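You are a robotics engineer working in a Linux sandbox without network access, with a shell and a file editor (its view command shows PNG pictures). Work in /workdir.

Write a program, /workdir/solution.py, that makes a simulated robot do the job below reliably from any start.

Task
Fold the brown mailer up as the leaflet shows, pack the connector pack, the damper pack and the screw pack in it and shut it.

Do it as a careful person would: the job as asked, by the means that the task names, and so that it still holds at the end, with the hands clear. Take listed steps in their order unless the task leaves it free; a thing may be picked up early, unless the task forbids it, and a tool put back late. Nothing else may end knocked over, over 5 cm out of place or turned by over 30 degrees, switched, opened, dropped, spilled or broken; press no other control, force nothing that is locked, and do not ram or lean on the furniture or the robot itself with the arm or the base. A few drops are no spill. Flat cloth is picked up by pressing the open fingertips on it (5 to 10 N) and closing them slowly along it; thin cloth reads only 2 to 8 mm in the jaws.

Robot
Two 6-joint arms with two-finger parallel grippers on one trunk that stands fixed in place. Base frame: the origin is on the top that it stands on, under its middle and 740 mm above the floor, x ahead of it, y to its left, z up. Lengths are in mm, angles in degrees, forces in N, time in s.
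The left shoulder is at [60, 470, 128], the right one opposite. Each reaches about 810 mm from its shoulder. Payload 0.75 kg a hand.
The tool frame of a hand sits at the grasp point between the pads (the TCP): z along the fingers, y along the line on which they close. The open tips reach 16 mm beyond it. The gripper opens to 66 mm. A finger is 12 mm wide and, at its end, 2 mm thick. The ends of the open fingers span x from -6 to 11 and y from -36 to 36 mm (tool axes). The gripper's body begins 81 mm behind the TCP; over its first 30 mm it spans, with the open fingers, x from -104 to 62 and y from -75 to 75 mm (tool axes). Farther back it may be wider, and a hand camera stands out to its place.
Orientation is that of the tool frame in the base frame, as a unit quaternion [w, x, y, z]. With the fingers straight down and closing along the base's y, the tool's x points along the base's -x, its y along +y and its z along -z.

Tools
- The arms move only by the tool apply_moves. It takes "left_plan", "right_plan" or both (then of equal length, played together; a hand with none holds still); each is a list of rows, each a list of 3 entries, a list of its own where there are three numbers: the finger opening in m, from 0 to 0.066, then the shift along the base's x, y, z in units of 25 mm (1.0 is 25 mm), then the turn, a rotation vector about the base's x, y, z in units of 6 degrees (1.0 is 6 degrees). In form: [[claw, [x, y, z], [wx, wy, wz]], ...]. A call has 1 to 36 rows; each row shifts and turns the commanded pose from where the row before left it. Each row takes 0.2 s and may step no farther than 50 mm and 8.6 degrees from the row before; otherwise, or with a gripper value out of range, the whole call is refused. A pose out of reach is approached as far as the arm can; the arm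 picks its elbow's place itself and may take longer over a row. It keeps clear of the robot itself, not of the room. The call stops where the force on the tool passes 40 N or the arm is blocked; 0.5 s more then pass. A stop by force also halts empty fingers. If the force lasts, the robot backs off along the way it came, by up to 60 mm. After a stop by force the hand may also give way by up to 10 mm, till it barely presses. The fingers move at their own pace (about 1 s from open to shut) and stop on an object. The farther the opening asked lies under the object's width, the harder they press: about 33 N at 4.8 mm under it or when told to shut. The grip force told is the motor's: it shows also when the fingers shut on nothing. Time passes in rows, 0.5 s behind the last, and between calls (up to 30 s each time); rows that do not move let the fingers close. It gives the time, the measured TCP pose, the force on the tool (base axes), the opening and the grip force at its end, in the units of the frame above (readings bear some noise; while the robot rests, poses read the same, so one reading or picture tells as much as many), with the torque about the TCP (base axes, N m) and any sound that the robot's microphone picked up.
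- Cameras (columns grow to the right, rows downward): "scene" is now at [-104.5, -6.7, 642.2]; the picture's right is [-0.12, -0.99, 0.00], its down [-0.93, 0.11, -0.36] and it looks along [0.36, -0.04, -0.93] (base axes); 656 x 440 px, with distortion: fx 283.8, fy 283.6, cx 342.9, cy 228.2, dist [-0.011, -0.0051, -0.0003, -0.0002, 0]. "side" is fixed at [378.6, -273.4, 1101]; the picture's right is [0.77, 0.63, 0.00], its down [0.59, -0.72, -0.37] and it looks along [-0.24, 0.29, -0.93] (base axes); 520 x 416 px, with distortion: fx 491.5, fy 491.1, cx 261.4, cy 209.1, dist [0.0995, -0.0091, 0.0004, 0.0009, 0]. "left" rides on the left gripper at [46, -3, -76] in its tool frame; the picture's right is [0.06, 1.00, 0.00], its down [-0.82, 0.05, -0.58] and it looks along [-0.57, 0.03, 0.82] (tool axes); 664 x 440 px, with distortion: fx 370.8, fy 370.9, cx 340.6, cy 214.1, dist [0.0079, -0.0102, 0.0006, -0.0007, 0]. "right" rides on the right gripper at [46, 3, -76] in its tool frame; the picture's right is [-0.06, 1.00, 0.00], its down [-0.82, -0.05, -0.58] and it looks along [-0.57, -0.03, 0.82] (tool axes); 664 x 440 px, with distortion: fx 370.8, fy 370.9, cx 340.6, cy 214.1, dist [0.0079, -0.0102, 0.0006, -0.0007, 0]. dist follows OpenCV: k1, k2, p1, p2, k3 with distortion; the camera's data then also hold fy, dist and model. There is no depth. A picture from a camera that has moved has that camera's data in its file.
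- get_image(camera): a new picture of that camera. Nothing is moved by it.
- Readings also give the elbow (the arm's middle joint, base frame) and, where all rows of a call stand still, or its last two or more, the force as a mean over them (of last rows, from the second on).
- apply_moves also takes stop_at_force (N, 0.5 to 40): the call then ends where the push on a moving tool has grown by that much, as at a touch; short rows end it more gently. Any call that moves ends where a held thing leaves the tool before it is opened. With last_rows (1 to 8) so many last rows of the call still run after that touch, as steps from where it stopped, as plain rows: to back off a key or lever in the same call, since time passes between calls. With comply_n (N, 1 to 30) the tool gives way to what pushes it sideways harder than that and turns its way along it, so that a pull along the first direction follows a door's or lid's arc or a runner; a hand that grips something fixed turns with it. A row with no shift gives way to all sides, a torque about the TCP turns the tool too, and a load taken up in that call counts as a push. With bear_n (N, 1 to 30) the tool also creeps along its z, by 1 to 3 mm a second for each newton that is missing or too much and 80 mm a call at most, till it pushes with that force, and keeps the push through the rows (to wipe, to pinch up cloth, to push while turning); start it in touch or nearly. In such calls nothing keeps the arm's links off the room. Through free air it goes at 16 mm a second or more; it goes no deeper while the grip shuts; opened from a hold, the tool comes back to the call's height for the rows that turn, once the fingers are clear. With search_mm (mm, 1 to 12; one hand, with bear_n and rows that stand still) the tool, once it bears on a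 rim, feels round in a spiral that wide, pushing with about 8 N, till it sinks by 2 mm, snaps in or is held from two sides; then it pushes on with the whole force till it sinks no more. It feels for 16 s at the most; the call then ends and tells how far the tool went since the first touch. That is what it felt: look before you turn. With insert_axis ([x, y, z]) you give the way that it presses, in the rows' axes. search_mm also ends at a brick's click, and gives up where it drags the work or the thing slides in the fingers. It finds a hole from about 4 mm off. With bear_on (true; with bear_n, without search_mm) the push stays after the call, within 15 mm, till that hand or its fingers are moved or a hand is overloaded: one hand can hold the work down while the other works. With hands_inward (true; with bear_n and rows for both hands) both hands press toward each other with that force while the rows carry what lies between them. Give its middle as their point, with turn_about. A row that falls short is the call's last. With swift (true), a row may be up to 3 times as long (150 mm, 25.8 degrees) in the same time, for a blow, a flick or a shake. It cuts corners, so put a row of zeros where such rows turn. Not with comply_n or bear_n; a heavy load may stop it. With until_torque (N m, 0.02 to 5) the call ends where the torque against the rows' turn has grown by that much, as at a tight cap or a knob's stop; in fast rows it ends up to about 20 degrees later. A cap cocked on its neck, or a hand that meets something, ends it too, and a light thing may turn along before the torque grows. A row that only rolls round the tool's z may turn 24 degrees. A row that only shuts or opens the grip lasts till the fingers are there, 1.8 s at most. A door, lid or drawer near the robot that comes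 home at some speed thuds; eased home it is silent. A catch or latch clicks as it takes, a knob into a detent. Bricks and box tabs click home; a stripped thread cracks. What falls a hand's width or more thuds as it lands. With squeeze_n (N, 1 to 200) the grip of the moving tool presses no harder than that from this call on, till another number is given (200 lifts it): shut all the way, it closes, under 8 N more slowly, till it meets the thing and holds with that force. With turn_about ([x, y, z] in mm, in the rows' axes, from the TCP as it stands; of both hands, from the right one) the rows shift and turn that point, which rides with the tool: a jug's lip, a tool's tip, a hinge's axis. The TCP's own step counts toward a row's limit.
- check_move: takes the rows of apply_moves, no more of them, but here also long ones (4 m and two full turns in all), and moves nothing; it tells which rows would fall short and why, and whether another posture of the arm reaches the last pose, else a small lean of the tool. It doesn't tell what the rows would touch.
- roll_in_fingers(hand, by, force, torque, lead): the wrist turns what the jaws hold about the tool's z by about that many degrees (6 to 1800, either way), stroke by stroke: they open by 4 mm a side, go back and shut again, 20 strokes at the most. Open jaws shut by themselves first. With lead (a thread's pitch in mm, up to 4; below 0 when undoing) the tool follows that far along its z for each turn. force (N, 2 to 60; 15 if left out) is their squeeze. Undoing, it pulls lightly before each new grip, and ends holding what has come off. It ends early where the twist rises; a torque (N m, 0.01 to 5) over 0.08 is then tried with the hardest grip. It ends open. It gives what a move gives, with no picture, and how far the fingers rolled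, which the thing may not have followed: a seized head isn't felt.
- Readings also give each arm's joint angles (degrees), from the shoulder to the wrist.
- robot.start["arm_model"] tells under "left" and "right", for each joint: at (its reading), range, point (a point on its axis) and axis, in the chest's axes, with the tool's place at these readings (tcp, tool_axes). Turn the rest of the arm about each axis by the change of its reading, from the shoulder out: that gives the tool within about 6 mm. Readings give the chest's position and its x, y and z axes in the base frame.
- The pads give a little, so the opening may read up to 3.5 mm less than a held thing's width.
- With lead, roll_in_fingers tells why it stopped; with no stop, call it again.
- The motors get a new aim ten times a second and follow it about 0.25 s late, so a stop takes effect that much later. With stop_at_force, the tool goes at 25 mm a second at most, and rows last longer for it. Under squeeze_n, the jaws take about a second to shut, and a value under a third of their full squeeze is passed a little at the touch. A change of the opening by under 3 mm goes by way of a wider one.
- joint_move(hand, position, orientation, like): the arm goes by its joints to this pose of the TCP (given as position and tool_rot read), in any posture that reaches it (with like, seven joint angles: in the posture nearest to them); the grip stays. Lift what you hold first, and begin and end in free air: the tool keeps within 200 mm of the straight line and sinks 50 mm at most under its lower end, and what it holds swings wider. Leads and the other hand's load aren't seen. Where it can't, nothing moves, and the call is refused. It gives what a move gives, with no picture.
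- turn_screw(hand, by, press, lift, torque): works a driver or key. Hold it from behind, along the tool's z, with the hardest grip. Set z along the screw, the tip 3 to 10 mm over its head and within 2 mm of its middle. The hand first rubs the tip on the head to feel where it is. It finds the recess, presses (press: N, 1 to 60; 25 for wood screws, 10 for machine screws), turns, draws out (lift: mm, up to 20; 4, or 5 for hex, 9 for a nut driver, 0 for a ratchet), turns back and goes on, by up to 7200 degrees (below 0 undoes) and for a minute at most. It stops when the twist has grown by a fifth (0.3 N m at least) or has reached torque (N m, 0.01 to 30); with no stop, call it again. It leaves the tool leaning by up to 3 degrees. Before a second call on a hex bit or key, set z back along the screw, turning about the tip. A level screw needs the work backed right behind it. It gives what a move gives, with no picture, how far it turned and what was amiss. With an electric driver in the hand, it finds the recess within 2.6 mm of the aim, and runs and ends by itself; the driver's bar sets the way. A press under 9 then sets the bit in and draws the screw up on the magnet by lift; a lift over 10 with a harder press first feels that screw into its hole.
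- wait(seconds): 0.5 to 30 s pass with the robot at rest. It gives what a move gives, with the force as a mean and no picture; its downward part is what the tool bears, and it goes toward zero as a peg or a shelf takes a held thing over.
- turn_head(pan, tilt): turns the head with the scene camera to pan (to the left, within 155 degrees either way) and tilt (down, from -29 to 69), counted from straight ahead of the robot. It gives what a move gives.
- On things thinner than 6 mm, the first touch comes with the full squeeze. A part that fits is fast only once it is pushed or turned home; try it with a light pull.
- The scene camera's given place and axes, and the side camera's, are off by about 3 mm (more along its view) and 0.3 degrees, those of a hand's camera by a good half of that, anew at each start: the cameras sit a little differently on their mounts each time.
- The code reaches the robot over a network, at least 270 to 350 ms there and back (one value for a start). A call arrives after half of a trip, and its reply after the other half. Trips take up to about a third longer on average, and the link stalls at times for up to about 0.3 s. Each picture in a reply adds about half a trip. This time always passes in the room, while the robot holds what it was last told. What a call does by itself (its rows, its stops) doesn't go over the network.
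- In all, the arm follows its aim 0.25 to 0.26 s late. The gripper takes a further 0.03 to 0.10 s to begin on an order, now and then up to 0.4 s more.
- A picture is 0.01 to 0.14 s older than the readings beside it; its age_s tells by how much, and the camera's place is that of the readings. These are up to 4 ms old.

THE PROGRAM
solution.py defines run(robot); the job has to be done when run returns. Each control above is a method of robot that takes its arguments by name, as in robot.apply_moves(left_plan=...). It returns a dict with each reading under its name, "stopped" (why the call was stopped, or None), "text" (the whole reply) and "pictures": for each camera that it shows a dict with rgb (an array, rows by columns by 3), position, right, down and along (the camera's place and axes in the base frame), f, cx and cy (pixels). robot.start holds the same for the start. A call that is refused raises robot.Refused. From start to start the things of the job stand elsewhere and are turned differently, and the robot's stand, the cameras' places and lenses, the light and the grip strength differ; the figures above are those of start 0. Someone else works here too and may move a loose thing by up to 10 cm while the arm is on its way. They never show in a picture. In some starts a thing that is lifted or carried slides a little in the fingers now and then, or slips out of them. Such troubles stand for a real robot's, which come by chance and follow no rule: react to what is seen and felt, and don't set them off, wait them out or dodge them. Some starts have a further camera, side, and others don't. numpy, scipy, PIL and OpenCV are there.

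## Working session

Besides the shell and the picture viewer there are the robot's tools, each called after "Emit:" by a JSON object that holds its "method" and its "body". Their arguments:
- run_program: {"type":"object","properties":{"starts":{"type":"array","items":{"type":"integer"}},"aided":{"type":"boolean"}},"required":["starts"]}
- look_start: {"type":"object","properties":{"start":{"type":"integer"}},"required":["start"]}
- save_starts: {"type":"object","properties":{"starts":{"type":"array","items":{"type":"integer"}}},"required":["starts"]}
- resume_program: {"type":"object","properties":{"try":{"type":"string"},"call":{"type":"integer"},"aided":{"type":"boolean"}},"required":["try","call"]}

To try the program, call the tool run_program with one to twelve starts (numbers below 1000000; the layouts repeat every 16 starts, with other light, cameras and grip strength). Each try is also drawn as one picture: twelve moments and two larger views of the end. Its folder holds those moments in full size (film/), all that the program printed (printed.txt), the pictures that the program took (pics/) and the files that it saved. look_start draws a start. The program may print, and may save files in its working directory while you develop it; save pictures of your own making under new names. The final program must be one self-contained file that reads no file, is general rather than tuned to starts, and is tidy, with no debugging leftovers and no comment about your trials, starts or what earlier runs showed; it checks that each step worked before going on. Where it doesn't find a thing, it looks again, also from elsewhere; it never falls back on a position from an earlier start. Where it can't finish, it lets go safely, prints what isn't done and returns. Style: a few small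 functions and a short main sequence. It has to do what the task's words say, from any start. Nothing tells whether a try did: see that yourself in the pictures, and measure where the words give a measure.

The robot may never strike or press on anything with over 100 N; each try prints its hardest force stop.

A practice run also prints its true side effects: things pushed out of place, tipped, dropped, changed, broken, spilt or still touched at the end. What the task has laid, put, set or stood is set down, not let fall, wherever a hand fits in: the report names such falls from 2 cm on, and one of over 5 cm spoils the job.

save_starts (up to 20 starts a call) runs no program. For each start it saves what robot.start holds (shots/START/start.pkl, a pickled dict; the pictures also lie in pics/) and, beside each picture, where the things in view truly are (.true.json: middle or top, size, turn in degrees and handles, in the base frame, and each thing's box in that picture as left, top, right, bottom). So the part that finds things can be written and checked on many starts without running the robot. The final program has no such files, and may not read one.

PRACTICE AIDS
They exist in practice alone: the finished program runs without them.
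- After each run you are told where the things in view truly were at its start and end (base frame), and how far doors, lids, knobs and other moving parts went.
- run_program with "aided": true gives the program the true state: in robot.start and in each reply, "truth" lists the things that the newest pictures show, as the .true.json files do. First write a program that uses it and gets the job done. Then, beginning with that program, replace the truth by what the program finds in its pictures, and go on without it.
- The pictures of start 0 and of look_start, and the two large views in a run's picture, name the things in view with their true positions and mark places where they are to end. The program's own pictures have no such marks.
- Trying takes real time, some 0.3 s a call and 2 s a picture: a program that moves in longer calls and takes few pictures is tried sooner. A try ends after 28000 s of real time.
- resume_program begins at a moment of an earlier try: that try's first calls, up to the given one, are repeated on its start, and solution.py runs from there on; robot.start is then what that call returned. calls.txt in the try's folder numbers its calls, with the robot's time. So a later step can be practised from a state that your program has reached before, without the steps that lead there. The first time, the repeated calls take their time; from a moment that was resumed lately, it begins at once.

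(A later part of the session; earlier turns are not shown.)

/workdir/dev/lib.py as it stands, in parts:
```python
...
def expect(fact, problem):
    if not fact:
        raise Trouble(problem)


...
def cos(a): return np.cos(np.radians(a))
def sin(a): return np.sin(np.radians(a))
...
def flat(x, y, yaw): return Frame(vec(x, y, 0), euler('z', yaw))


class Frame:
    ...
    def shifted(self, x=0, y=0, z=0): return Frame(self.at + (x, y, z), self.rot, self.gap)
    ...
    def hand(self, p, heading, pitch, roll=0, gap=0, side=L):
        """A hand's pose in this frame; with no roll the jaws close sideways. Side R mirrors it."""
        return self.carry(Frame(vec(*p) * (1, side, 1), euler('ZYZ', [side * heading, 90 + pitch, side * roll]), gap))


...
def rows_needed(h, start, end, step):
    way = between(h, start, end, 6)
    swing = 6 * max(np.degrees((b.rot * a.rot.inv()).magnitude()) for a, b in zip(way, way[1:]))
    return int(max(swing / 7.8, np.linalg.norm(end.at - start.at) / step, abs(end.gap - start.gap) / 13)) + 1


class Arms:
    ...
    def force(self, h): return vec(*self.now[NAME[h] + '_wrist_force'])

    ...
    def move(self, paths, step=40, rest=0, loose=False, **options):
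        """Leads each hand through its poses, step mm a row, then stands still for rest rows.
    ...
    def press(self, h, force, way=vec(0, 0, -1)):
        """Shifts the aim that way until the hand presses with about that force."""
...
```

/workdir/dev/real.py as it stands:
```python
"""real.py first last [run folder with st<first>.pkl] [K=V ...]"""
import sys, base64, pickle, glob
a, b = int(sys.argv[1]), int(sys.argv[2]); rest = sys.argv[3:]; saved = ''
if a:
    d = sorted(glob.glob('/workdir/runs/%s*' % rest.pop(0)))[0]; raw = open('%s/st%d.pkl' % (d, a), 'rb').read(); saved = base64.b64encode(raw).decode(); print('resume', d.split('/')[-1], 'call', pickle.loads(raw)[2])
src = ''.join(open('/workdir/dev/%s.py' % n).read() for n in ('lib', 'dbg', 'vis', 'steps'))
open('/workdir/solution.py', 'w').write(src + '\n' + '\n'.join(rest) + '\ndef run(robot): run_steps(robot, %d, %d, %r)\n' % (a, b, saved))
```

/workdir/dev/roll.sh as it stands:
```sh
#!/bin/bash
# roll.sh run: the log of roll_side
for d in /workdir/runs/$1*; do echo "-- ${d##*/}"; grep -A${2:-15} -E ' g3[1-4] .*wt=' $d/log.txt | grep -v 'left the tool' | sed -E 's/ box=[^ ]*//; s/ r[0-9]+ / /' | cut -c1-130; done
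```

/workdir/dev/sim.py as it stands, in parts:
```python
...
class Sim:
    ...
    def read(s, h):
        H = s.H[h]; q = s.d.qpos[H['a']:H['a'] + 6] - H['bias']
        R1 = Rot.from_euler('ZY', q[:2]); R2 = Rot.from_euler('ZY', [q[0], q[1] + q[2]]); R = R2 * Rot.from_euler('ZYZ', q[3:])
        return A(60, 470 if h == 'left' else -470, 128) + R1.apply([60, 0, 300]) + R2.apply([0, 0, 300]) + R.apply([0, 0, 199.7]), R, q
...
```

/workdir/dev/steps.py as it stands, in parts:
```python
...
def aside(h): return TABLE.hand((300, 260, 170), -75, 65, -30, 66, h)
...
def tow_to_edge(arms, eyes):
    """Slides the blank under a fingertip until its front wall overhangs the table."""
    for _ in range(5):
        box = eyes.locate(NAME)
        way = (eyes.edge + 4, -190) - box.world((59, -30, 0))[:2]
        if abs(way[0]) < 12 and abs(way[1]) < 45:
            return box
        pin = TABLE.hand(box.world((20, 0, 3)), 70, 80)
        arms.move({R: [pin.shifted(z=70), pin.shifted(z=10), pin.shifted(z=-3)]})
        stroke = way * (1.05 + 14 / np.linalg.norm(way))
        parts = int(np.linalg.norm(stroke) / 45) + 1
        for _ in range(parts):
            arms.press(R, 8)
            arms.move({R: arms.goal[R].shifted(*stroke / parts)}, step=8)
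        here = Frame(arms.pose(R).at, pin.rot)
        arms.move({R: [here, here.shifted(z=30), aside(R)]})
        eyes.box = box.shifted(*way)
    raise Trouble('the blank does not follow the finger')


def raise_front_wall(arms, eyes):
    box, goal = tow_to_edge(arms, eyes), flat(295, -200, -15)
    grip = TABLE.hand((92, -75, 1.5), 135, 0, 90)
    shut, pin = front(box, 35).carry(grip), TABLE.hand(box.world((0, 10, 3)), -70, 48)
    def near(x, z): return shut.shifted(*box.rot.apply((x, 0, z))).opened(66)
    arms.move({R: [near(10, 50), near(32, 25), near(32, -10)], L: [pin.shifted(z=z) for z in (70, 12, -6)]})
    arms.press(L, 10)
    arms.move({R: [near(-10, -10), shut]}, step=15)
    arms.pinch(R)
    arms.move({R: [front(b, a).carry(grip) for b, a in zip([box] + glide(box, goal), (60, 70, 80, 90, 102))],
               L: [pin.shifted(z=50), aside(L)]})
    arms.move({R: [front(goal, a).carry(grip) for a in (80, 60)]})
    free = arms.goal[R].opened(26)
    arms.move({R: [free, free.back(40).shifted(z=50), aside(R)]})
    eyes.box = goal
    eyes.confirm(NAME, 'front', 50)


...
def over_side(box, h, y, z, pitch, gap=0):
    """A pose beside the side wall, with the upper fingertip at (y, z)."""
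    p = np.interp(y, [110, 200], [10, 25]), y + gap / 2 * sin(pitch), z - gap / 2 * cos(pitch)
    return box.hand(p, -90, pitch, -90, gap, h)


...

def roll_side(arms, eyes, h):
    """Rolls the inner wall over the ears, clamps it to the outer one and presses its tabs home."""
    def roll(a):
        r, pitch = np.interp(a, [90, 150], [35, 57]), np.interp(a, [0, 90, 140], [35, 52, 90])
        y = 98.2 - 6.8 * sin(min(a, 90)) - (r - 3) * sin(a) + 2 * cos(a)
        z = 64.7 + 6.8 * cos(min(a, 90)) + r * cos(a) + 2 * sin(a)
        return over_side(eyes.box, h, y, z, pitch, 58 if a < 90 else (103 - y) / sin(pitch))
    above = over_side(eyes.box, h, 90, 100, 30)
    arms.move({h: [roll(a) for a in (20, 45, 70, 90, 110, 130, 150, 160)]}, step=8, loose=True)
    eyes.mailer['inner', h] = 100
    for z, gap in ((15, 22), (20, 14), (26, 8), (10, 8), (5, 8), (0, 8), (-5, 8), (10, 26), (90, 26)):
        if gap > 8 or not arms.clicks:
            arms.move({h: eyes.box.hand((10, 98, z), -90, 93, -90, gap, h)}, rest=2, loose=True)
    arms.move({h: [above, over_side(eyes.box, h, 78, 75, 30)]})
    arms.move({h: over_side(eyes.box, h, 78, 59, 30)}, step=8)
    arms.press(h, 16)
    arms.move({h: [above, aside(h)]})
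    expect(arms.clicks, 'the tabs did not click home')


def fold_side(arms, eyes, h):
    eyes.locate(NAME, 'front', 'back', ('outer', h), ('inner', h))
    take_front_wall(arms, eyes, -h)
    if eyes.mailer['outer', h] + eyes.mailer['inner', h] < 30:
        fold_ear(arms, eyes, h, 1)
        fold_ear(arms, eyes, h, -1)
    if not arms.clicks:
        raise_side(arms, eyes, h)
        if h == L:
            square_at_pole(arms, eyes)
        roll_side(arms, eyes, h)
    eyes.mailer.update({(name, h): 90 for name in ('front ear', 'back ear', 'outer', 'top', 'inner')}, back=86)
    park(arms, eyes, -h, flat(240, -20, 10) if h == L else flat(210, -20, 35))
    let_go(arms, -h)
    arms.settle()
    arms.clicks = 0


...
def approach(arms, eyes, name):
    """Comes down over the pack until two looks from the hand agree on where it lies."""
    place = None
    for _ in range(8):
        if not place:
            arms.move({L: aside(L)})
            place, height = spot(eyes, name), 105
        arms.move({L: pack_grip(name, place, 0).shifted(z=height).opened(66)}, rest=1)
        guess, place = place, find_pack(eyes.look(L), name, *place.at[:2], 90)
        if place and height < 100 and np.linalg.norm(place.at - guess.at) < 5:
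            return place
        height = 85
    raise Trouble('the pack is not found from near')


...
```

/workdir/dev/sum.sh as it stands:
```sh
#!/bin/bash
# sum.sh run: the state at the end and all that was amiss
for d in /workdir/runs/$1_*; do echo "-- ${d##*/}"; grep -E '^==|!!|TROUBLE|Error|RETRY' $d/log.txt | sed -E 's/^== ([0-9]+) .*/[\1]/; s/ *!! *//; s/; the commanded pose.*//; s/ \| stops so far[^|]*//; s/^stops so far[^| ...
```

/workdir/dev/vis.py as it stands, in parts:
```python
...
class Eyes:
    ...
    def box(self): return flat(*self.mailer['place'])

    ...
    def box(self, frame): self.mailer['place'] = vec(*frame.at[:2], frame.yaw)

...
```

```bash
cd /workdir/dev && sed -i 's/        for _ in range(8):\n            short/XX/' lib.py && python - <<'E'
s=open('lib.py').read()
s=s.replace("""        for _ in range(8):
            short = force""","""        for _ in range(12):
            short = force""")
open('lib.py','w').write(s)
s=open('steps.py').read()
s=s.replace("""        arms.move({R: [pin.shifted(z=70), pin.shifted(z=10), pin.shifted(z=-3)]})
""","""        arms.move({R: [pin.shifted(z=70), pin.shifted(z=20)]})
        arms.move({R: pin.shifted(z=-3)}, step=6)
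""")
s=s.replace("""    arms.move({R: [near(10, 50), near(32, 25), near(32, -10)], L: [pin.shifted(z=z) for z in (70, 12, -6)]})
""","""    arms.move({R: [near(10, 50), near(32, 25)], L: [pin.shifted(z=70), pin.shifted(z=20)]})
    arms.move({R: near(32, -10), L: pin.shifted(z=-6)}, step=8)
""")
a=s.index("def roll_side"); b=s.index("def fold_side")
s=s[:a]+'''def roll_side(arms, eyes, h):
    """Rolls the inner wall over the ears, between the open fingers."""
    def roll(a):
        r, pitch = np.interp(a, [90, 150], [35, 57]), np.interp(a, [0, 90, 140], [35, 52, 90])
        y = 98.2 - 6.8 * sin(min(a, 90)) - (r - 3) * sin(a) + 2 * cos(a)
        z = 64.7 + 6.8 * cos(min(a, 90)) + r * cos(a) + 2 * sin(a)
        return over_side(eyes.box, h, y, z, pitch, 58 if a < 90 else (103 - y) / sin(pitch))
    arms.move({h: [roll(a) for a in (20, 45, 70, 90, 110, 130, 150, 160)]}, step=8, loose=True)
    eyes.mailer['inner', h] = 100


def lock_side(arms, eyes, h):
    """Clamps the inner wall lightly to the outer one, strokes it down until its tabs click, and presses its top level."""
    def clamp(z, gap, y=98): arms.move({h: eyes.box.hand((10, y, z), -90, 93, -90, gap, h)}, rest=2, loose=True)

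    def stroke(gap):
        clamp(24, 14)
        clamp(30, gap)
        for depth in range(16, 42, 5):
            if not arms.clicks and arms.force(h)[2] < 24:
                clamp(30 - depth, gap, 98 + depth / 3)
        return arms.clicks
    clamp(15, 22)
    expect(any(map(stroke, (8, 9, 7))), 'the tabs did not click home')
    clamp(10, 26)
    clamp(90, 26)
    above, top = over_side(eyes.box, h, 90, 100, 30), over_side(eyes.box, h, 78, 59, 30)
    arms.move({h: [above, top.shifted(z=16)]})
    arms.move({h: top}, step=8)
    arms.press(h, 18)
    arms.move({h: [above, aside(h)]})


'''+s[b:]
s=s.replace("""        roll_side(arms, eyes, h)
""","""        roll_side(arms, eyes, h)
        lock_side(arms, eyes, h)
""")
open('steps.py','w').write(s)
E
python real.py 3 4 051_start47 "SNAP=None"
```

```text
resume 051_start47 call 83
```

Emit:
{"method": "resume_program", "body": {"try": "051_start47", "call": 83, "aided": true}}

```text
start 47: the program ran to its end; ended at 496 s after 200 calls; force stops 0; side effects: spares box flap is still touched; picture: runs/052_start47/film.png
truly, at the start (base frame, mm): brown mailer middle [198.0, -43.0, 2.0], turned 118.0 degrees; connector pack middle [207.0, 286.0, 28.0], turned 98.0 degrees; brown mailer inside top [195.0, -45.0, 3.0], turned 118.0 degrees; damper pack middle [285.0, 298.0, 23.0], turned 103.0 degrees; screw pack middle [129.0, 273.0, 22.0], turned 93.0 degrees; parts board middle [204.0, 285.0, 6.0], turned 99.0 degrees; brown mailer left inner wall middle [291.0, -220.0, 2.0], turned to 0.0 degrees (shut 90.0, open 0.0); brown mailer left wall top middle [275.0, -189.0, 2.0], turned to 0.0 degrees (shut 90.0, open 0.0); brown mailer left outer wall middle [259.0, -158.0,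 2.0], turned to -0.0 degrees (shut 90.0, open 0.0); brown mailer left back ear middle [176.0, -192.0, 2.0], turned to 0.0 degrees (shut 90.0, open 0.0); brown mailer left front ear middle [334.0, -109.0, 2.0], turned to -0.0 degrees (shut 90.0, open 0.0); brown mailer left lid wing middle [90.0, -225.0, 2.0], turned to 0.0 degrees (shut 90.0, open 0.0); brown mailer right front ear middle [221.0, 105.0, 2.0], turned to -0.0 degrees (shut 90.0, open 0.0)
truly, at the end (base frame, mm): brown mailer middle [81.0, -90.0, 2.0], turned 43.0 degrees; connector pack middle [207.0, 286.0, 28.0], turned 98.0 degrees; brown mailer inside top [79.0, -87.0, 3.0], turned 43.0 degrees; damper pack middle [285.0, 298.0, 23.0], turned 103.0 degrees; screw pack middle [129.0, 273.0, 22.0], turned 93.0 degrees; parts board middle [204.0, 285.0, 6.0], turned 99.0 degrees; brown mailer front wall middle [129.0, -143.0, 30.0], turned to 67.1 degrees (shut 90.0, open 0.0); brown mailer right front ear middle [184.0, -59.0, 40.0], turned to 85.4 degrees (shut 90.0, open 0.0); brown mailer right lid wing middle [99.0, 53.0, 118.0], turned to 0.2 degrees (shut 90.0, open 0.0); brown mailer left front ear middle [40.0, -224.0, 29.0], turned to -0.7 degrees (shut 90.0, open 0.0); brown mailer right inner wall middle [167.0, -12.0, 70.0], turned to 71.8 degrees (shut 90.0, open 0.0); brown mailer right wall top middle [186.0, 6.0, 51.0], turned to 30.9 degrees (shut 90.0, open 0.0); brown mailer right outer wall middle [170.0, -9.0, 25.0], turned to 46.7 degrees (shut 90.0, open 0.0); brown mailer right back ear middle [128.0, 9.0, 37.0], turned to 74.4 degrees (shut 90.0, open 0.0); brown mailer left outer wall middle [-15.0, -178.0, 2.0], turned to -0.1 degrees (shut 90.0, open 0.0); brown mailer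 back wall middle [36.0, -41.0, 32.0], turned to 76.7 degrees (shut 90.0, open 0.0)
truly, parts that move: brown mailer left inner wall turns from 90 (shut) to 0 (open) degrees: 0 at the start, 0 to 0 on the way, -0 at the end; brown mailer left wall top turns from 90 (shut) to 0 (open) degrees: 0 at the start, 0 to 0.2 on the way, 0.1 at the end; brown mailer left outer wall turns from 90 (shut) to 0 (open) degrees: -0 at the start, -0.1 to 2.2 on the way, -0.1 at the end; brown mailer left back ear turns from 90 (shut) to 0 (open) degrees: 0 at the start, 0 to 1.4 on the way, 0.4 at the end; brown mailer left front ear turns from 90 (shut) to 0 (open) degrees: -0 at the start, -1 to -0 on the way, -0.7 at the end; brown mailer left lid wing turns from 90 (shut) to 0 (open) degrees: 0 at the start, 0 to 0.8 on the way, 0.6 at the end; brown mailer right front ear turns from 90 (shut) to 0 (open) degrees: -0 at the start, -0.9 to 166.5 on the way, 85.4 at the end; brown mailer right inner wall turns from 90 (shut) to 0 (open) degrees: 0 at the start, 0 to 121.1 on the way, 71.8 at the end
fold_side: the tabs did not click home
fold_side: the tabs did not click home
fold_side: the tabs did not click home
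```

```bash
/workdir/dev/roll.sh 052 20 | cut -c1-90; /workdir/dev/sum.sh 052 60 | tail -1 | sed 's/stopped in row [0-9]* ([a-z ]*): the held thing left the too*l*/~/g'
```

```text
-- 052_start47
232 l(12 86 18) e(2 -1 6) F(0 -1 3) g32 | Liw=78 Low=90 Lwt=78 bw=83 tabL(65.8 8.6)
234 l(9 95 17) e(-1 -3 2) F(0 -2 -2) g23 | Liw=92 tabL(80.3 4.4)
236 l(9 94 21) e(-2 -2 -3) F(0 -1 -4) g14 | Liw=103 Lwt=71 tabL(85.6 4.3)
237 l(10 96 25) e(-1 0 -5) F(-1 -1 -6) g9 | Liw=112 Lwt=68 tabL(91.9 4.2)
239 l(10 97 20) e(0 -4 6) F(1 -2 12) g9 |
240 l(10 97 20) e(0 -6 11) F(-1 -1 16) g9 | Liw=110 Lwt=70 tabL(91.9 3.9)
242 l(11 97 17) e(1 -8 13) F(-1 0 15) g9 | Liw=108 Lwt=72 tabL(91.8 3.8)
243 l(11 97 14) e(1 -10 15) F(-1 -1 16) g9 |  tabL(91.8 3.7)
244 l(12 97 10) e(2 -11 16) F(0 -3 17) g9 | Liw=106 Lwt=74 tabL(91.8 3.6)
246 l(12 97 6) e(2 -13 17) F(0 -2 17) g9 |  tabL(92.0 3.4)
247 l(11 96 22) e(0 1 -2) F(0 0 -1) g14 | Liw=108 Lwt=71 tabL(90.7 3.9)
249 l(10 96 25) e(-1 1 -5) F(0 0 0) g9 | Liw=111 Lwt=69 tabL(91.9 4.2)
251 l(10 96 16) e(0 -4 2) F(2 -4 7) g9 | Liw=107 Lwt=73 fw=87 tabL(91.9 3.7)
252 l(10 97 12) e(0 -6 3) F(3 -5 7) g9 | 
254 l(10 96 11) e(-1 -8 7) F(0 -4 6) g9 | 
255 l(10 96 6) e(-1 -9 7) F(2 -5 6) g9 |  tabL(91.9 3.6)
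257 l(10 97 3) e(-1 -11 9) F(1 -6 8) g9 |  tabL(91.8 3.6)
258 l(9 97 3) e(-1 -12 14) F(-1 1 1) g9 |  tabL(91.9 3.6)
260 l(10 96 3) e(0 -13 14) F(0 -4 18) g9 | tabL(91.8 3.6)
261 l(5 95 22) e(-3 -3 -2) F(0 -1 0) g14 | Lwt=67 tabL(85.6 4.8)
--
336 l(9 88 17) e(0 -1 5) F(1 -1 2) g32 | Liw=105 Low=88 Lwt=52 bw=85 tabL(68.9 11.5)
337 l(6 99 17) e(-2 0 2) F(-2 -1 -1) g22 | Liw=119 Low=90 Lwt=56 tabL(87.1 5.7)
338 l(7 96 22) e(-2 -3 -2) F(0 -1 -2) g15 | tabL(88.5 5.6)
340 l(6 96 25) e(-3 -2 -5) F(0 -1 -6) g9 | Lwt=59 tabL(91.8 5.1)
341 l(7 97 18) e(-2 -6 4) F(2 -4 7) g9 | Lwt=61 tabL(91.8 5.0)
343 l(7 97 16) e(-2 -8 7) F(2 -4 7) g9 |  tabL(91.8 4.9)
344 l(7 97 11) e(-2 -10 7) F(3 -5 8) g9 |  tabL(91.9 4.9)
346 l(7 97 8) e(-2 -11 9) F(3 -6 8) g9 |  tabL(91.8 4.9)
347 l(7 97 5) e(-2 -13 11) F(2 -7 8) g9 | Liw=117 Lwt=63 tabL(91.8 4.8)
349 l(6 97 3) e(-2 -15 14) F(1 -6 17) g9 | 
350 l(4 94 24) e(-3 -2 0) F(-2 -2 -2) g14 | Lwt=57 tabL(85.7 5.7)
352 l(6 97 27) e(-4 0 -3) F(-1 1 -6) g10 | Liw=120 Lwt=59 tabL(91.2 5.2)
353 l(4 96 16) e(-3 -5 2) F(2 -4 4) g9 | Liw=118 Lwt=62 tabL(91.8 4.9)
354 l(4 97 13) e(-3 -7 4) F(2 -4 4) g9 | 
356 l(4 97 10) e(-3 -8 6) F(2 -4 4) g9 | 
357 l(4 97 6) e(-3 -10 7) F(1 -5 5) g9 |  tabL(91.7 4.9)
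359 l(3 97 3) e(-4 -11 9) F(1 -5 9) g9 |  tabL(91.8 4.9)
360 l(3 96 3) e(-4 -13 14) F(-1 -3 16) g9 |
362 l(4 94 25) e(-2 -1 1) F(-1 0 -2) g14 | Lwt=56 bw=83 tabL(85.7 5.8)
364 l(4 97 27) e(-3 0 -3) F(-3 2 -6) g9 | Liw=121 Lwt=59 tabL(91.9 5.2)
365 l(5 96 24) e(-1 -5 10) F(-2 0 15) g8 | Liw=119 tabL(91.8 5.0)
--
438 l(11 87 16) e(2 0 5) F(0 -1 2) g32 | Liw=107 Low=88 Lwt=51 bw=84 fw=90 tabL(69.1 11.6)
439 l(9 98 17) e(0 0 2) F(-1 0 0) g22 | Liw=120 Low=90 Lwt=54 tabL(86.3 6.0)
441 l(7 96 21) e(-2 -2 -3) F(1 -2 -3) g14 |  tabL(87.8 5.8)
442 l(8 96 24) e(-2 0 -6) F(1 -2 -6) g9 | Lwt=58 tabL(91.4 5.2)
444 l(8 96 15) e(-1 -5 1) F(3 -5 5) g9 | Lwt=61 tabL(91.8 5.0)
445 l(8 96 14) e(-1 -7 5) F(2 -4 6) g9 | 
446 l(8 97 10) e(-1 -8 6) F(2 -3 6) g9 | Liw=118 tabL(91.9 4.9)
448 l(7 97 6) e(-2 -9 7) F(2 -5 6) g9 |  tabL(91.8 4.9)
449 l(7 97 3) e(-2 -11 9) F(0 -3 10) g9 | tabL(91.9 4.9)
451 l(7 96 3) e(-2 -13 14) F(-1 -4 19) g9 |
452 l(6 94 22) e(-3 -1 -2) F(-1 0 0) g14 | Lwt=57 fw=88 tabL(85.5 5.8)
454 l(6 96 25) e(-3 0 -5) F(-1 2 1) g13 | Lwt=59 tabL(87.4 5.4)
455 l(6 96 25) e(-3 2 -5) F(-2 0 -5) g9 | Liw=120 tabL(91.8 5.0)
456 l(5 97 17) e(-1 -3 3) F(1 -3 5) g9 | Lwt=61
458 l(5 97 13) e(-1 -5 4) F(2 -4 6) g9 |  tabL(91.9 4.9)
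459 l(5 97 10) e(-1 -6 6) F(1 -4 6) g9 | Liw=118
461 l(4 97 6) e(-2 -8 7) F(0 -4 6) g9 |  tabL(91.8 4.9)
462 l(4 97 2) e(-2 -10 8) F(1 -3 14) g9 | 
464 l(4 97 2) e(-2 -11 13) F(-3 -2 20) g9 | 
466 l(3 95 23) e(-3 0 -1) F(0 0 -2) g14 | Lwt=55 tabL(85.9 5.9)
[3] joints {-1: array([ 51.9,  -8.1, 144.1, -33.8,  13.8,  92.1] ~ RETRY the tabs did not click home joints {-1: array([ 83.4, -16.2, 152.4,   0.3,  11.4,  46.1] RETRY the tabs did not click home joints {-1: array([ 86.4, -16.6, 152.5, -13.8,  12.9,  63.4] ~ RETRY the tabs did not click home TROUBLE gave up == end call 283 Lbe=74 Lfe=85 Liw=72 Low=47 Lwt=31 bw=77 fw= 
```

```bash
cd /workdir/dev && python - <<'E'
s=open('steps.py').read()
s=s.replace("r, pitch = np.interp(a, [90, 150], [35, 57]),","r, pitch = np.interp(a, [20, 70, 110, 150], [18, 14, 14, 57]),")
a=s.index("    def clamp(z, gap, y=98)"); b=s.index("def fold_side")
s=s[:a]+'''    def clamp(z, gap, y=98): arms.move({h: eyes.box.hand((10, y, z), -90, 93, -90, gap, h)}, rest=2, loose=True)
    for z, gap in ((20, 22), (32, 16), (26, 8)):
        clamp(z, gap)
    for z, gap in ((14, 8), (9, 8), (4, 8), (0, 7), (-5, 7), (-10, 7)):
        if not arms.clicks and arms.force(h)[2] < 24:
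            clamp(z, gap, 106 - z / 3)
    clamp(10, 26)
    clamp(90, 26)
    above, top = over_side(eyes.box, h, 90, 100, 30), over_side(eyes.box, h, 78, 59, 30)
    arms.move({h: [above, top.shifted(z=16)]})
    arms.move({h: top}, step=8)
    arms.press(h, 18)
    arms.move({h: [above, aside(h)]})
    expect(arms.clicks, 'the tabs did not click home')


'''+s[b:]
s=s.replace("[roll(a) for a in (20, 45,","[roll(a) for a in (5, 20, 45,")
open('steps.py','w').write(s)
E
python real.py 3 4 051_start47 "SNAP=None"
```

```text
resume 051_start47 call 83
```

Emit:
{"method": "resume_program", "body": {"try": "051_start47", "call": 83, "aided": true}}

```text
start 47: the program ran to its end; ended at 419 s after 146 calls; force stops 1, the hardest at 43 N; side effects: none; picture: runs/053_start47/film.png
truly, at the start (base frame, mm): brown mailer middle [198.0, -43.0, 2.0], turned 118.0 degrees; connector pack middle [207.0, 286.0, 28.0], turned 98.0 degrees; brown mailer inside top [195.0, -45.0, 3.0], turned 118.0 degrees; damper pack middle [285.0, 298.0, 23.0], turned 103.0 degrees; screw pack middle [129.0, 273.0, 22.0], turned 93.0 degrees; parts board middle [204.0, 285.0, 6.0], turned 99.0 degrees; brown mailer left inner wall middle [291.0, -220.0, 2.0], turned to 0.0 degrees (shut 90.0, open 0.0); brown mailer left wall top middle [275.0, -189.0, 2.0], turned to 0.0 degrees (shut 90.0, open 0.0); brown mailer left outer wall middle [259.0, -158.0, 2.0], turned to -0.0 degrees (shut 90.0, open 0.0); brown mailer left back ear middle [176.0, -192.0, 2.0], turned to 0.0 degrees (shut 90.0, open 0.0); brown mailer left front ear middle [334.0, -109.0, 2.0], turned to -0.0 degrees (shut 90.0, open 0.0); brown mailer left lid wing middle [90.0, -225.0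, 2.0], turned to 0.0 degrees (shut 90.0, open 0.0); brown mailer right front ear middle [221.0, 105.0, 2.0], turned to -0.0 degrees (shut 90.0, open 0.0)
truly, at the end (base frame, mm): brown mailer middle [210.0, -19.0, 2.0], turned 126.0 degrees; connector pack middle [207.0, 286.0, 28.0], turned 98.0 degrees; brown mailer inside top [206.0, -22.0, 3.0], turned 126.0 degrees; damper pack middle [285.0, 298.0, 23.0], turned 103.0 degrees; screw pack middle [129.0, 273.0, 22.0], turned 93.0 degrees; brown mailer left lid wing middle [212.0, -154.0, 121.0], turned to 0.7 degrees (shut 90.0, open 0.0); parts board middle [204.0, 285.0, 6.0], turned 99.0 degrees; brown mailer left wall top middle [266.0, -97.0, 64.0], turned to 92.9 degrees (shut 90.0, open 0.0); brown mailer left back ear middle [237.0, -117.0, 34.0], turned to 89.5 degrees (shut 90.0, open 0.0); brown mailer left outer wall middle [268.0, -99.0, 33.0], turned to 89.5 degrees (shut 90.0, open 0.0); brown mailer left inner wall middle [263.0, -93.0, 33.0], turned to 86.4 degrees (shut 90.0, open 0.0); brown mailer left front ear middle [293.0, -76.0, 33.0], turned to 89.5 degrees (shut 90.0, open 0.0); brown mailer tuck flap middle [131.0, -77.0, 203.0], turned to 0.2 degrees (shut 90.0, open 0.0); brown mailer lid middle [147.0, -65.0, 120.0], turned to -9.1 degrees (shut 90.0, open 0.0); brown mailer right front ear middle [181.0, 78.0, 33.0], turned to 89.5 degrees (shut 90.0, open 0.0); brown mailer right wall top middle [154.0, 58.0, 65.0], turned to 82.9 degrees (shut 90.0, open 0.0)
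truly, parts that move: brown mailer left inner wall turns from 90 (shut) to 0 (open) degrees: 0 at the start, 0 to 109 on the way, 86.4 at the end; brown mailer left wall top turns from 90 (shut) to 0 (open) degrees: 0 at the start, 0 to 97.6 on the way, 92.9 at the end; brown mailer left outer wall turns from 90 (shut) to 0 (open) degrees: -0 at the start, -0 to 90.7 on the way, 89.5 at the end; brown mailer left back ear turns from 90 (shut) to 0 (open) degrees: 0 at the start, 0 to 158.2 on the way, 89.5 at the end; brown mailer left front ear turns from 90 (shut) to 0 (open) degrees: -0 at the start, -1 to 161.8 on the way, 89.5 at the end; brown mailer left lid wing turns from 90 (shut) to 0 (open) degrees: 0 at the start, 0 to 0.8 on the way, 0.7 at the end; brown mailer right front ear turns from 90 (shut) to 0 (open) degrees: -0 at the start, -0.9 to 171.9 on the way, 89.5 at the end; brown mailer front wall turns from 90 (shut) to 0 (open) degrees: 66.8 at the start, 66.8 to 89.9 on the way, 87.2 at the end
fold_side: stopped in row 21 (right hand): the force on the tool passed its limit at 43 N (the readings are from after the stop); the commanded pose is now the measured one
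```

```bash
/workdir/dev/roll.sh 053 17 | cut -c1-90 | head -40; /workdir/dev/sum.sh 053 60 | tail -1 | sed 's/stopped in row [0-9]* ([a-z ]*): the held thing left the too*l*/~/g'
```

```text
-- 053_start47
232 l(10 87 14) e(0 -1 2) F(3 -2 2) g32 | Liw=71 Lwt=86 tabL(67.0 7.1)
234 l(9 93 23) e(-1 -4 3) F(0 -1 -2) g22 | Liw=85 Lwt=82 tabL(77.6 4.5)
235 l(9 93 25) e(-2 -4 -7) F(2 -4 0) g16 | Liw=96 Lwt=75 tabL(81.9 4.4)
237 l(10 96 24) e(0 0 -2) F(-1 0 2) g9 | Liw=109 Lwt=72 tabL(91.9 3.8)
238 l(11 96 19) e(1 -3 5) F(0 -1 10) g9 | Liw=104 Lwt=76 tabL(91.8 3.3)
240 l(11 96 16) e(1 -5 7) F(0 -3 9) g9 |  tabL(91.9 3.2)
241 l(12 97 12) e(1 -7 8) F(2 -4 10) g9 | Lwt=78
243 l(11 97 10) e(1 -8 10) F(2 -5 12) g9 | Liw=102 tabL(91.9 3.1)
245 l(11 97 8) e(1 -9 13) F(1 -3 14) g9 | Lwt=80 tabL(91.9 2.9)
   !! heard: click, click
246 l(12 97 4) e(2 -11 14) F(2 -4 14) g9 | Liw=100
248 l(11 96 15) e(1 -1 5) F(-3 2 0) g26 |  tabL(90.7 3.1)
250 l(9 97 87) e(-1 0 -3) F(0 0 -2) g26 | 
253 l(10 76 77) e(-1 0 2) F(1 -1 2) g0 | 
254 l(11 75 65) e(0 -2 6) F(-6 5 10) g0 |  tabL(90.6 3.0)
256 l(11 75 65) e(0 -2 9) F(-7 6 12) g0 | Lfe=91 tabL(90.7 3.0)
257 l(11 75 65) e(0 -2 12) F(-7 7 16) g0 |  tabL(90.7 2.8)
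258 l(11 75 65) e(1 -2 13) F(-7 7 16) g0 | Liw=97 Lwt=82 tabL(90.7 2.6)
--
390 r(11 -86 16) e(0 4 4) F(1 2 3) g32 | Rbe=90 Rfe=90 Riw=58 Row=90 Rwt=98 tabR(65.7 6.2)
   !! stops so far: 1, the hardest at 43 N
391 r(12 -90 18) e(-3 9 -2) F(2 3 -3) g21 | Riw=81 Rwt=85 tabR(76.3 4.5)
   !! stops so far: 1, the hardest at 43 N
392 r(11 -93 25) e(-5 6 -7) F(1 3 -6) g17 | Riw=96 Rwt=75 tabR(82.2 4.4)
   !! stops so far: 1, the hardest at 43 N
394 r(11 -96 23) e(-2 2 -3) F(3 3 1) g9 | Riw=109 Rwt=71 tabR(91.8 3.9)
   !! heard: click, click | stops so far: 1, the hardest at 43 N
395 r(11 -97 20) e(-1 6 6) F(-2 3 8) g9 | Riw=100 Rwt=80 tabR(91.8 2.9)
   !! stops so far: 1, the hardest at 43 N
397 r(11 -100 10) e(-2 -1 0) F(-2 -2 0) g26 |  tabR(90.7 2.9)
   !! stops so far: 1, the hardest at 43 N
399 r(11 -98 86) e(-1 1 -4) F(0 0 -2) g26 | 
   !! stops so far: 1, the hardest at 43 N
402 r(11 -77 76) e(-1 2 1) F(0 -1 0) g0 | 
   !! stops so far: 1, the hardest at 43 N
403 r(13 -77 65) e(0 2 6) F(-3 -2 9) g0 |  tabR(90.7 2.8)
   !! stops so far: 1, the hardest at 43 N
[3] joints {-1: array([ 51.6,  -8.1, 144.3, -33.6,  13.2,  91.9] heard: click, click [4] stopped in row 21 (right hand): the force on the tool passed RETRY stopped in row 21 (right hand): the force on the tool                       heard: click, click             == end call 229 Lbe=90 Lfe=90 Liw=96 Low=90 Lwt=83 Rbe=90 Rf 
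```

```bash
cd /workdir/runs; grep -m1 -B7 RETRY 053_start47/log.txt | cut -c1-170;  grep -B4 -E 'r\(.* g32 .*wt=' 053_start47/log.txt | grep -v '!!' | cut -c1-170; python - <<'E'
import os; os.chdir('/workdir/dev')
exec(''.join(open(n + '.py').read() for n in ('lib', 'dbg', 'vis','steps')))
box=flat(330,-60,25); h=R
def roll(a):
    r, pitch = np.interp(a, [20, 70, 110, 150], [18, 14, 14, 57]), np.interp(a, [0, 90, 140], [35, 52, 90])
    y = 98.2 - 6.8 * sin(min(a, 90)) - (r - 3) * sin(a) + 2 * cos(a)
    z = 64.7 + 6.8 * cos(min(a, 90)) + r * cos(a) + 2 * sin(a)
    return over_side(box, h, y, z, pitch, 58 if a < 90 else (103 - y) / sin(pitch)),y,z,pitch
p=over_side(box,h,98.2+105*cos(94),106,34); n=0
for a in (5,20,45,70,90,110,130,150,160):
    q,y,z,pitch=roll(a); n+=rows_needed(h,p,q,8); p=q; print(a,'row',n,'upper %.0f %.0f pitch %.0f gap %.0f lower %.0f %.0f'%(y,z,pitch,q.gap,y+q.gap*sin(pitch),z-q.gap*cos(pitch)))
E
```

```text
327 l(63 57 34) e(1 -2 6) r1 F(1 2 7) g2 | box=334,-59,2/25/0
328 l(63 57 34) e(1 -2 8) r1 F(-1 3 8) g2 | 
  see 11 [336.3 -59.3  24.8] err [ 2.3 -0.3 -0.2] bw 84(84) lid -10(-9) q 0.87 0.74
333 r(26 -205 -5) e(-1 -1 -3) r1 F(4 -2 -3) g0 | Riw=2 Row=4 Rwt=2
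337 r(13 -96 104) e(1 -4 -2) r1 F(3 -1 -2) g0 | Rbe=89 Rfe=89 Riw=6 Row=89 Rwt=6
   !! stops so far: 1, the hardest at 43 N | stopped in row 21 (right hand): the force on the tool passed its limit at 43 N (the readings are from after the stop); the co
342 r(21 -115 64) e(15 -28 53) r5 F(-2 -2 6) g40 | Rbe=94 Rfe=103 Riw=0 Row=91 Rwt=81 box=337,-59,3/27/1
RETRY stopped in row 21 (right hand): the force on the tool passed its limit at 43 N (the readings are from after the stop); the commanded pose is now the measured one
381 r(24 -205 -4) e(-2 1 -2) r1 F(4 -1 -3) g0 | 
384 r(12 -95 105) e(2 -1 -1) r1 F(5 0 -1) g0 | Rbe=86 Rfe=87 Row=72 Rwt=48
390 r(11 -86 16) e(0 4 4) r1 F(1 2 3) g32 | Rbe=90 Rfe=90 Riw=58 Row=90 Rwt=98 tabR(65.7 6.2)
5 row 6 upper 98 90 pitch 36 gap 58 lower 132 43
20 row 7 upper 93 89 pitch 39 gap 58 lower 129 43
45 row 8 upper 86 82 pitch 44 gap 58 lower 126 40
70 row 9 upper 82 74 pitch 48 gap 58 lower 125 35
90 row 12 upper 80 67 pitch 52 gap 29 lower 103 49
110 row 14 upper 80 62 pitch 67 gap 25 lower 103 52
130 row 17 upper 65 43 pitch 82 gap 38 lower 103 38
150 row 21 upper 63 16 pitch 90 gap 40 lower 103 16
160 row 22 upper 71 12 pitch 90 gap 32 lower 103 12
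```

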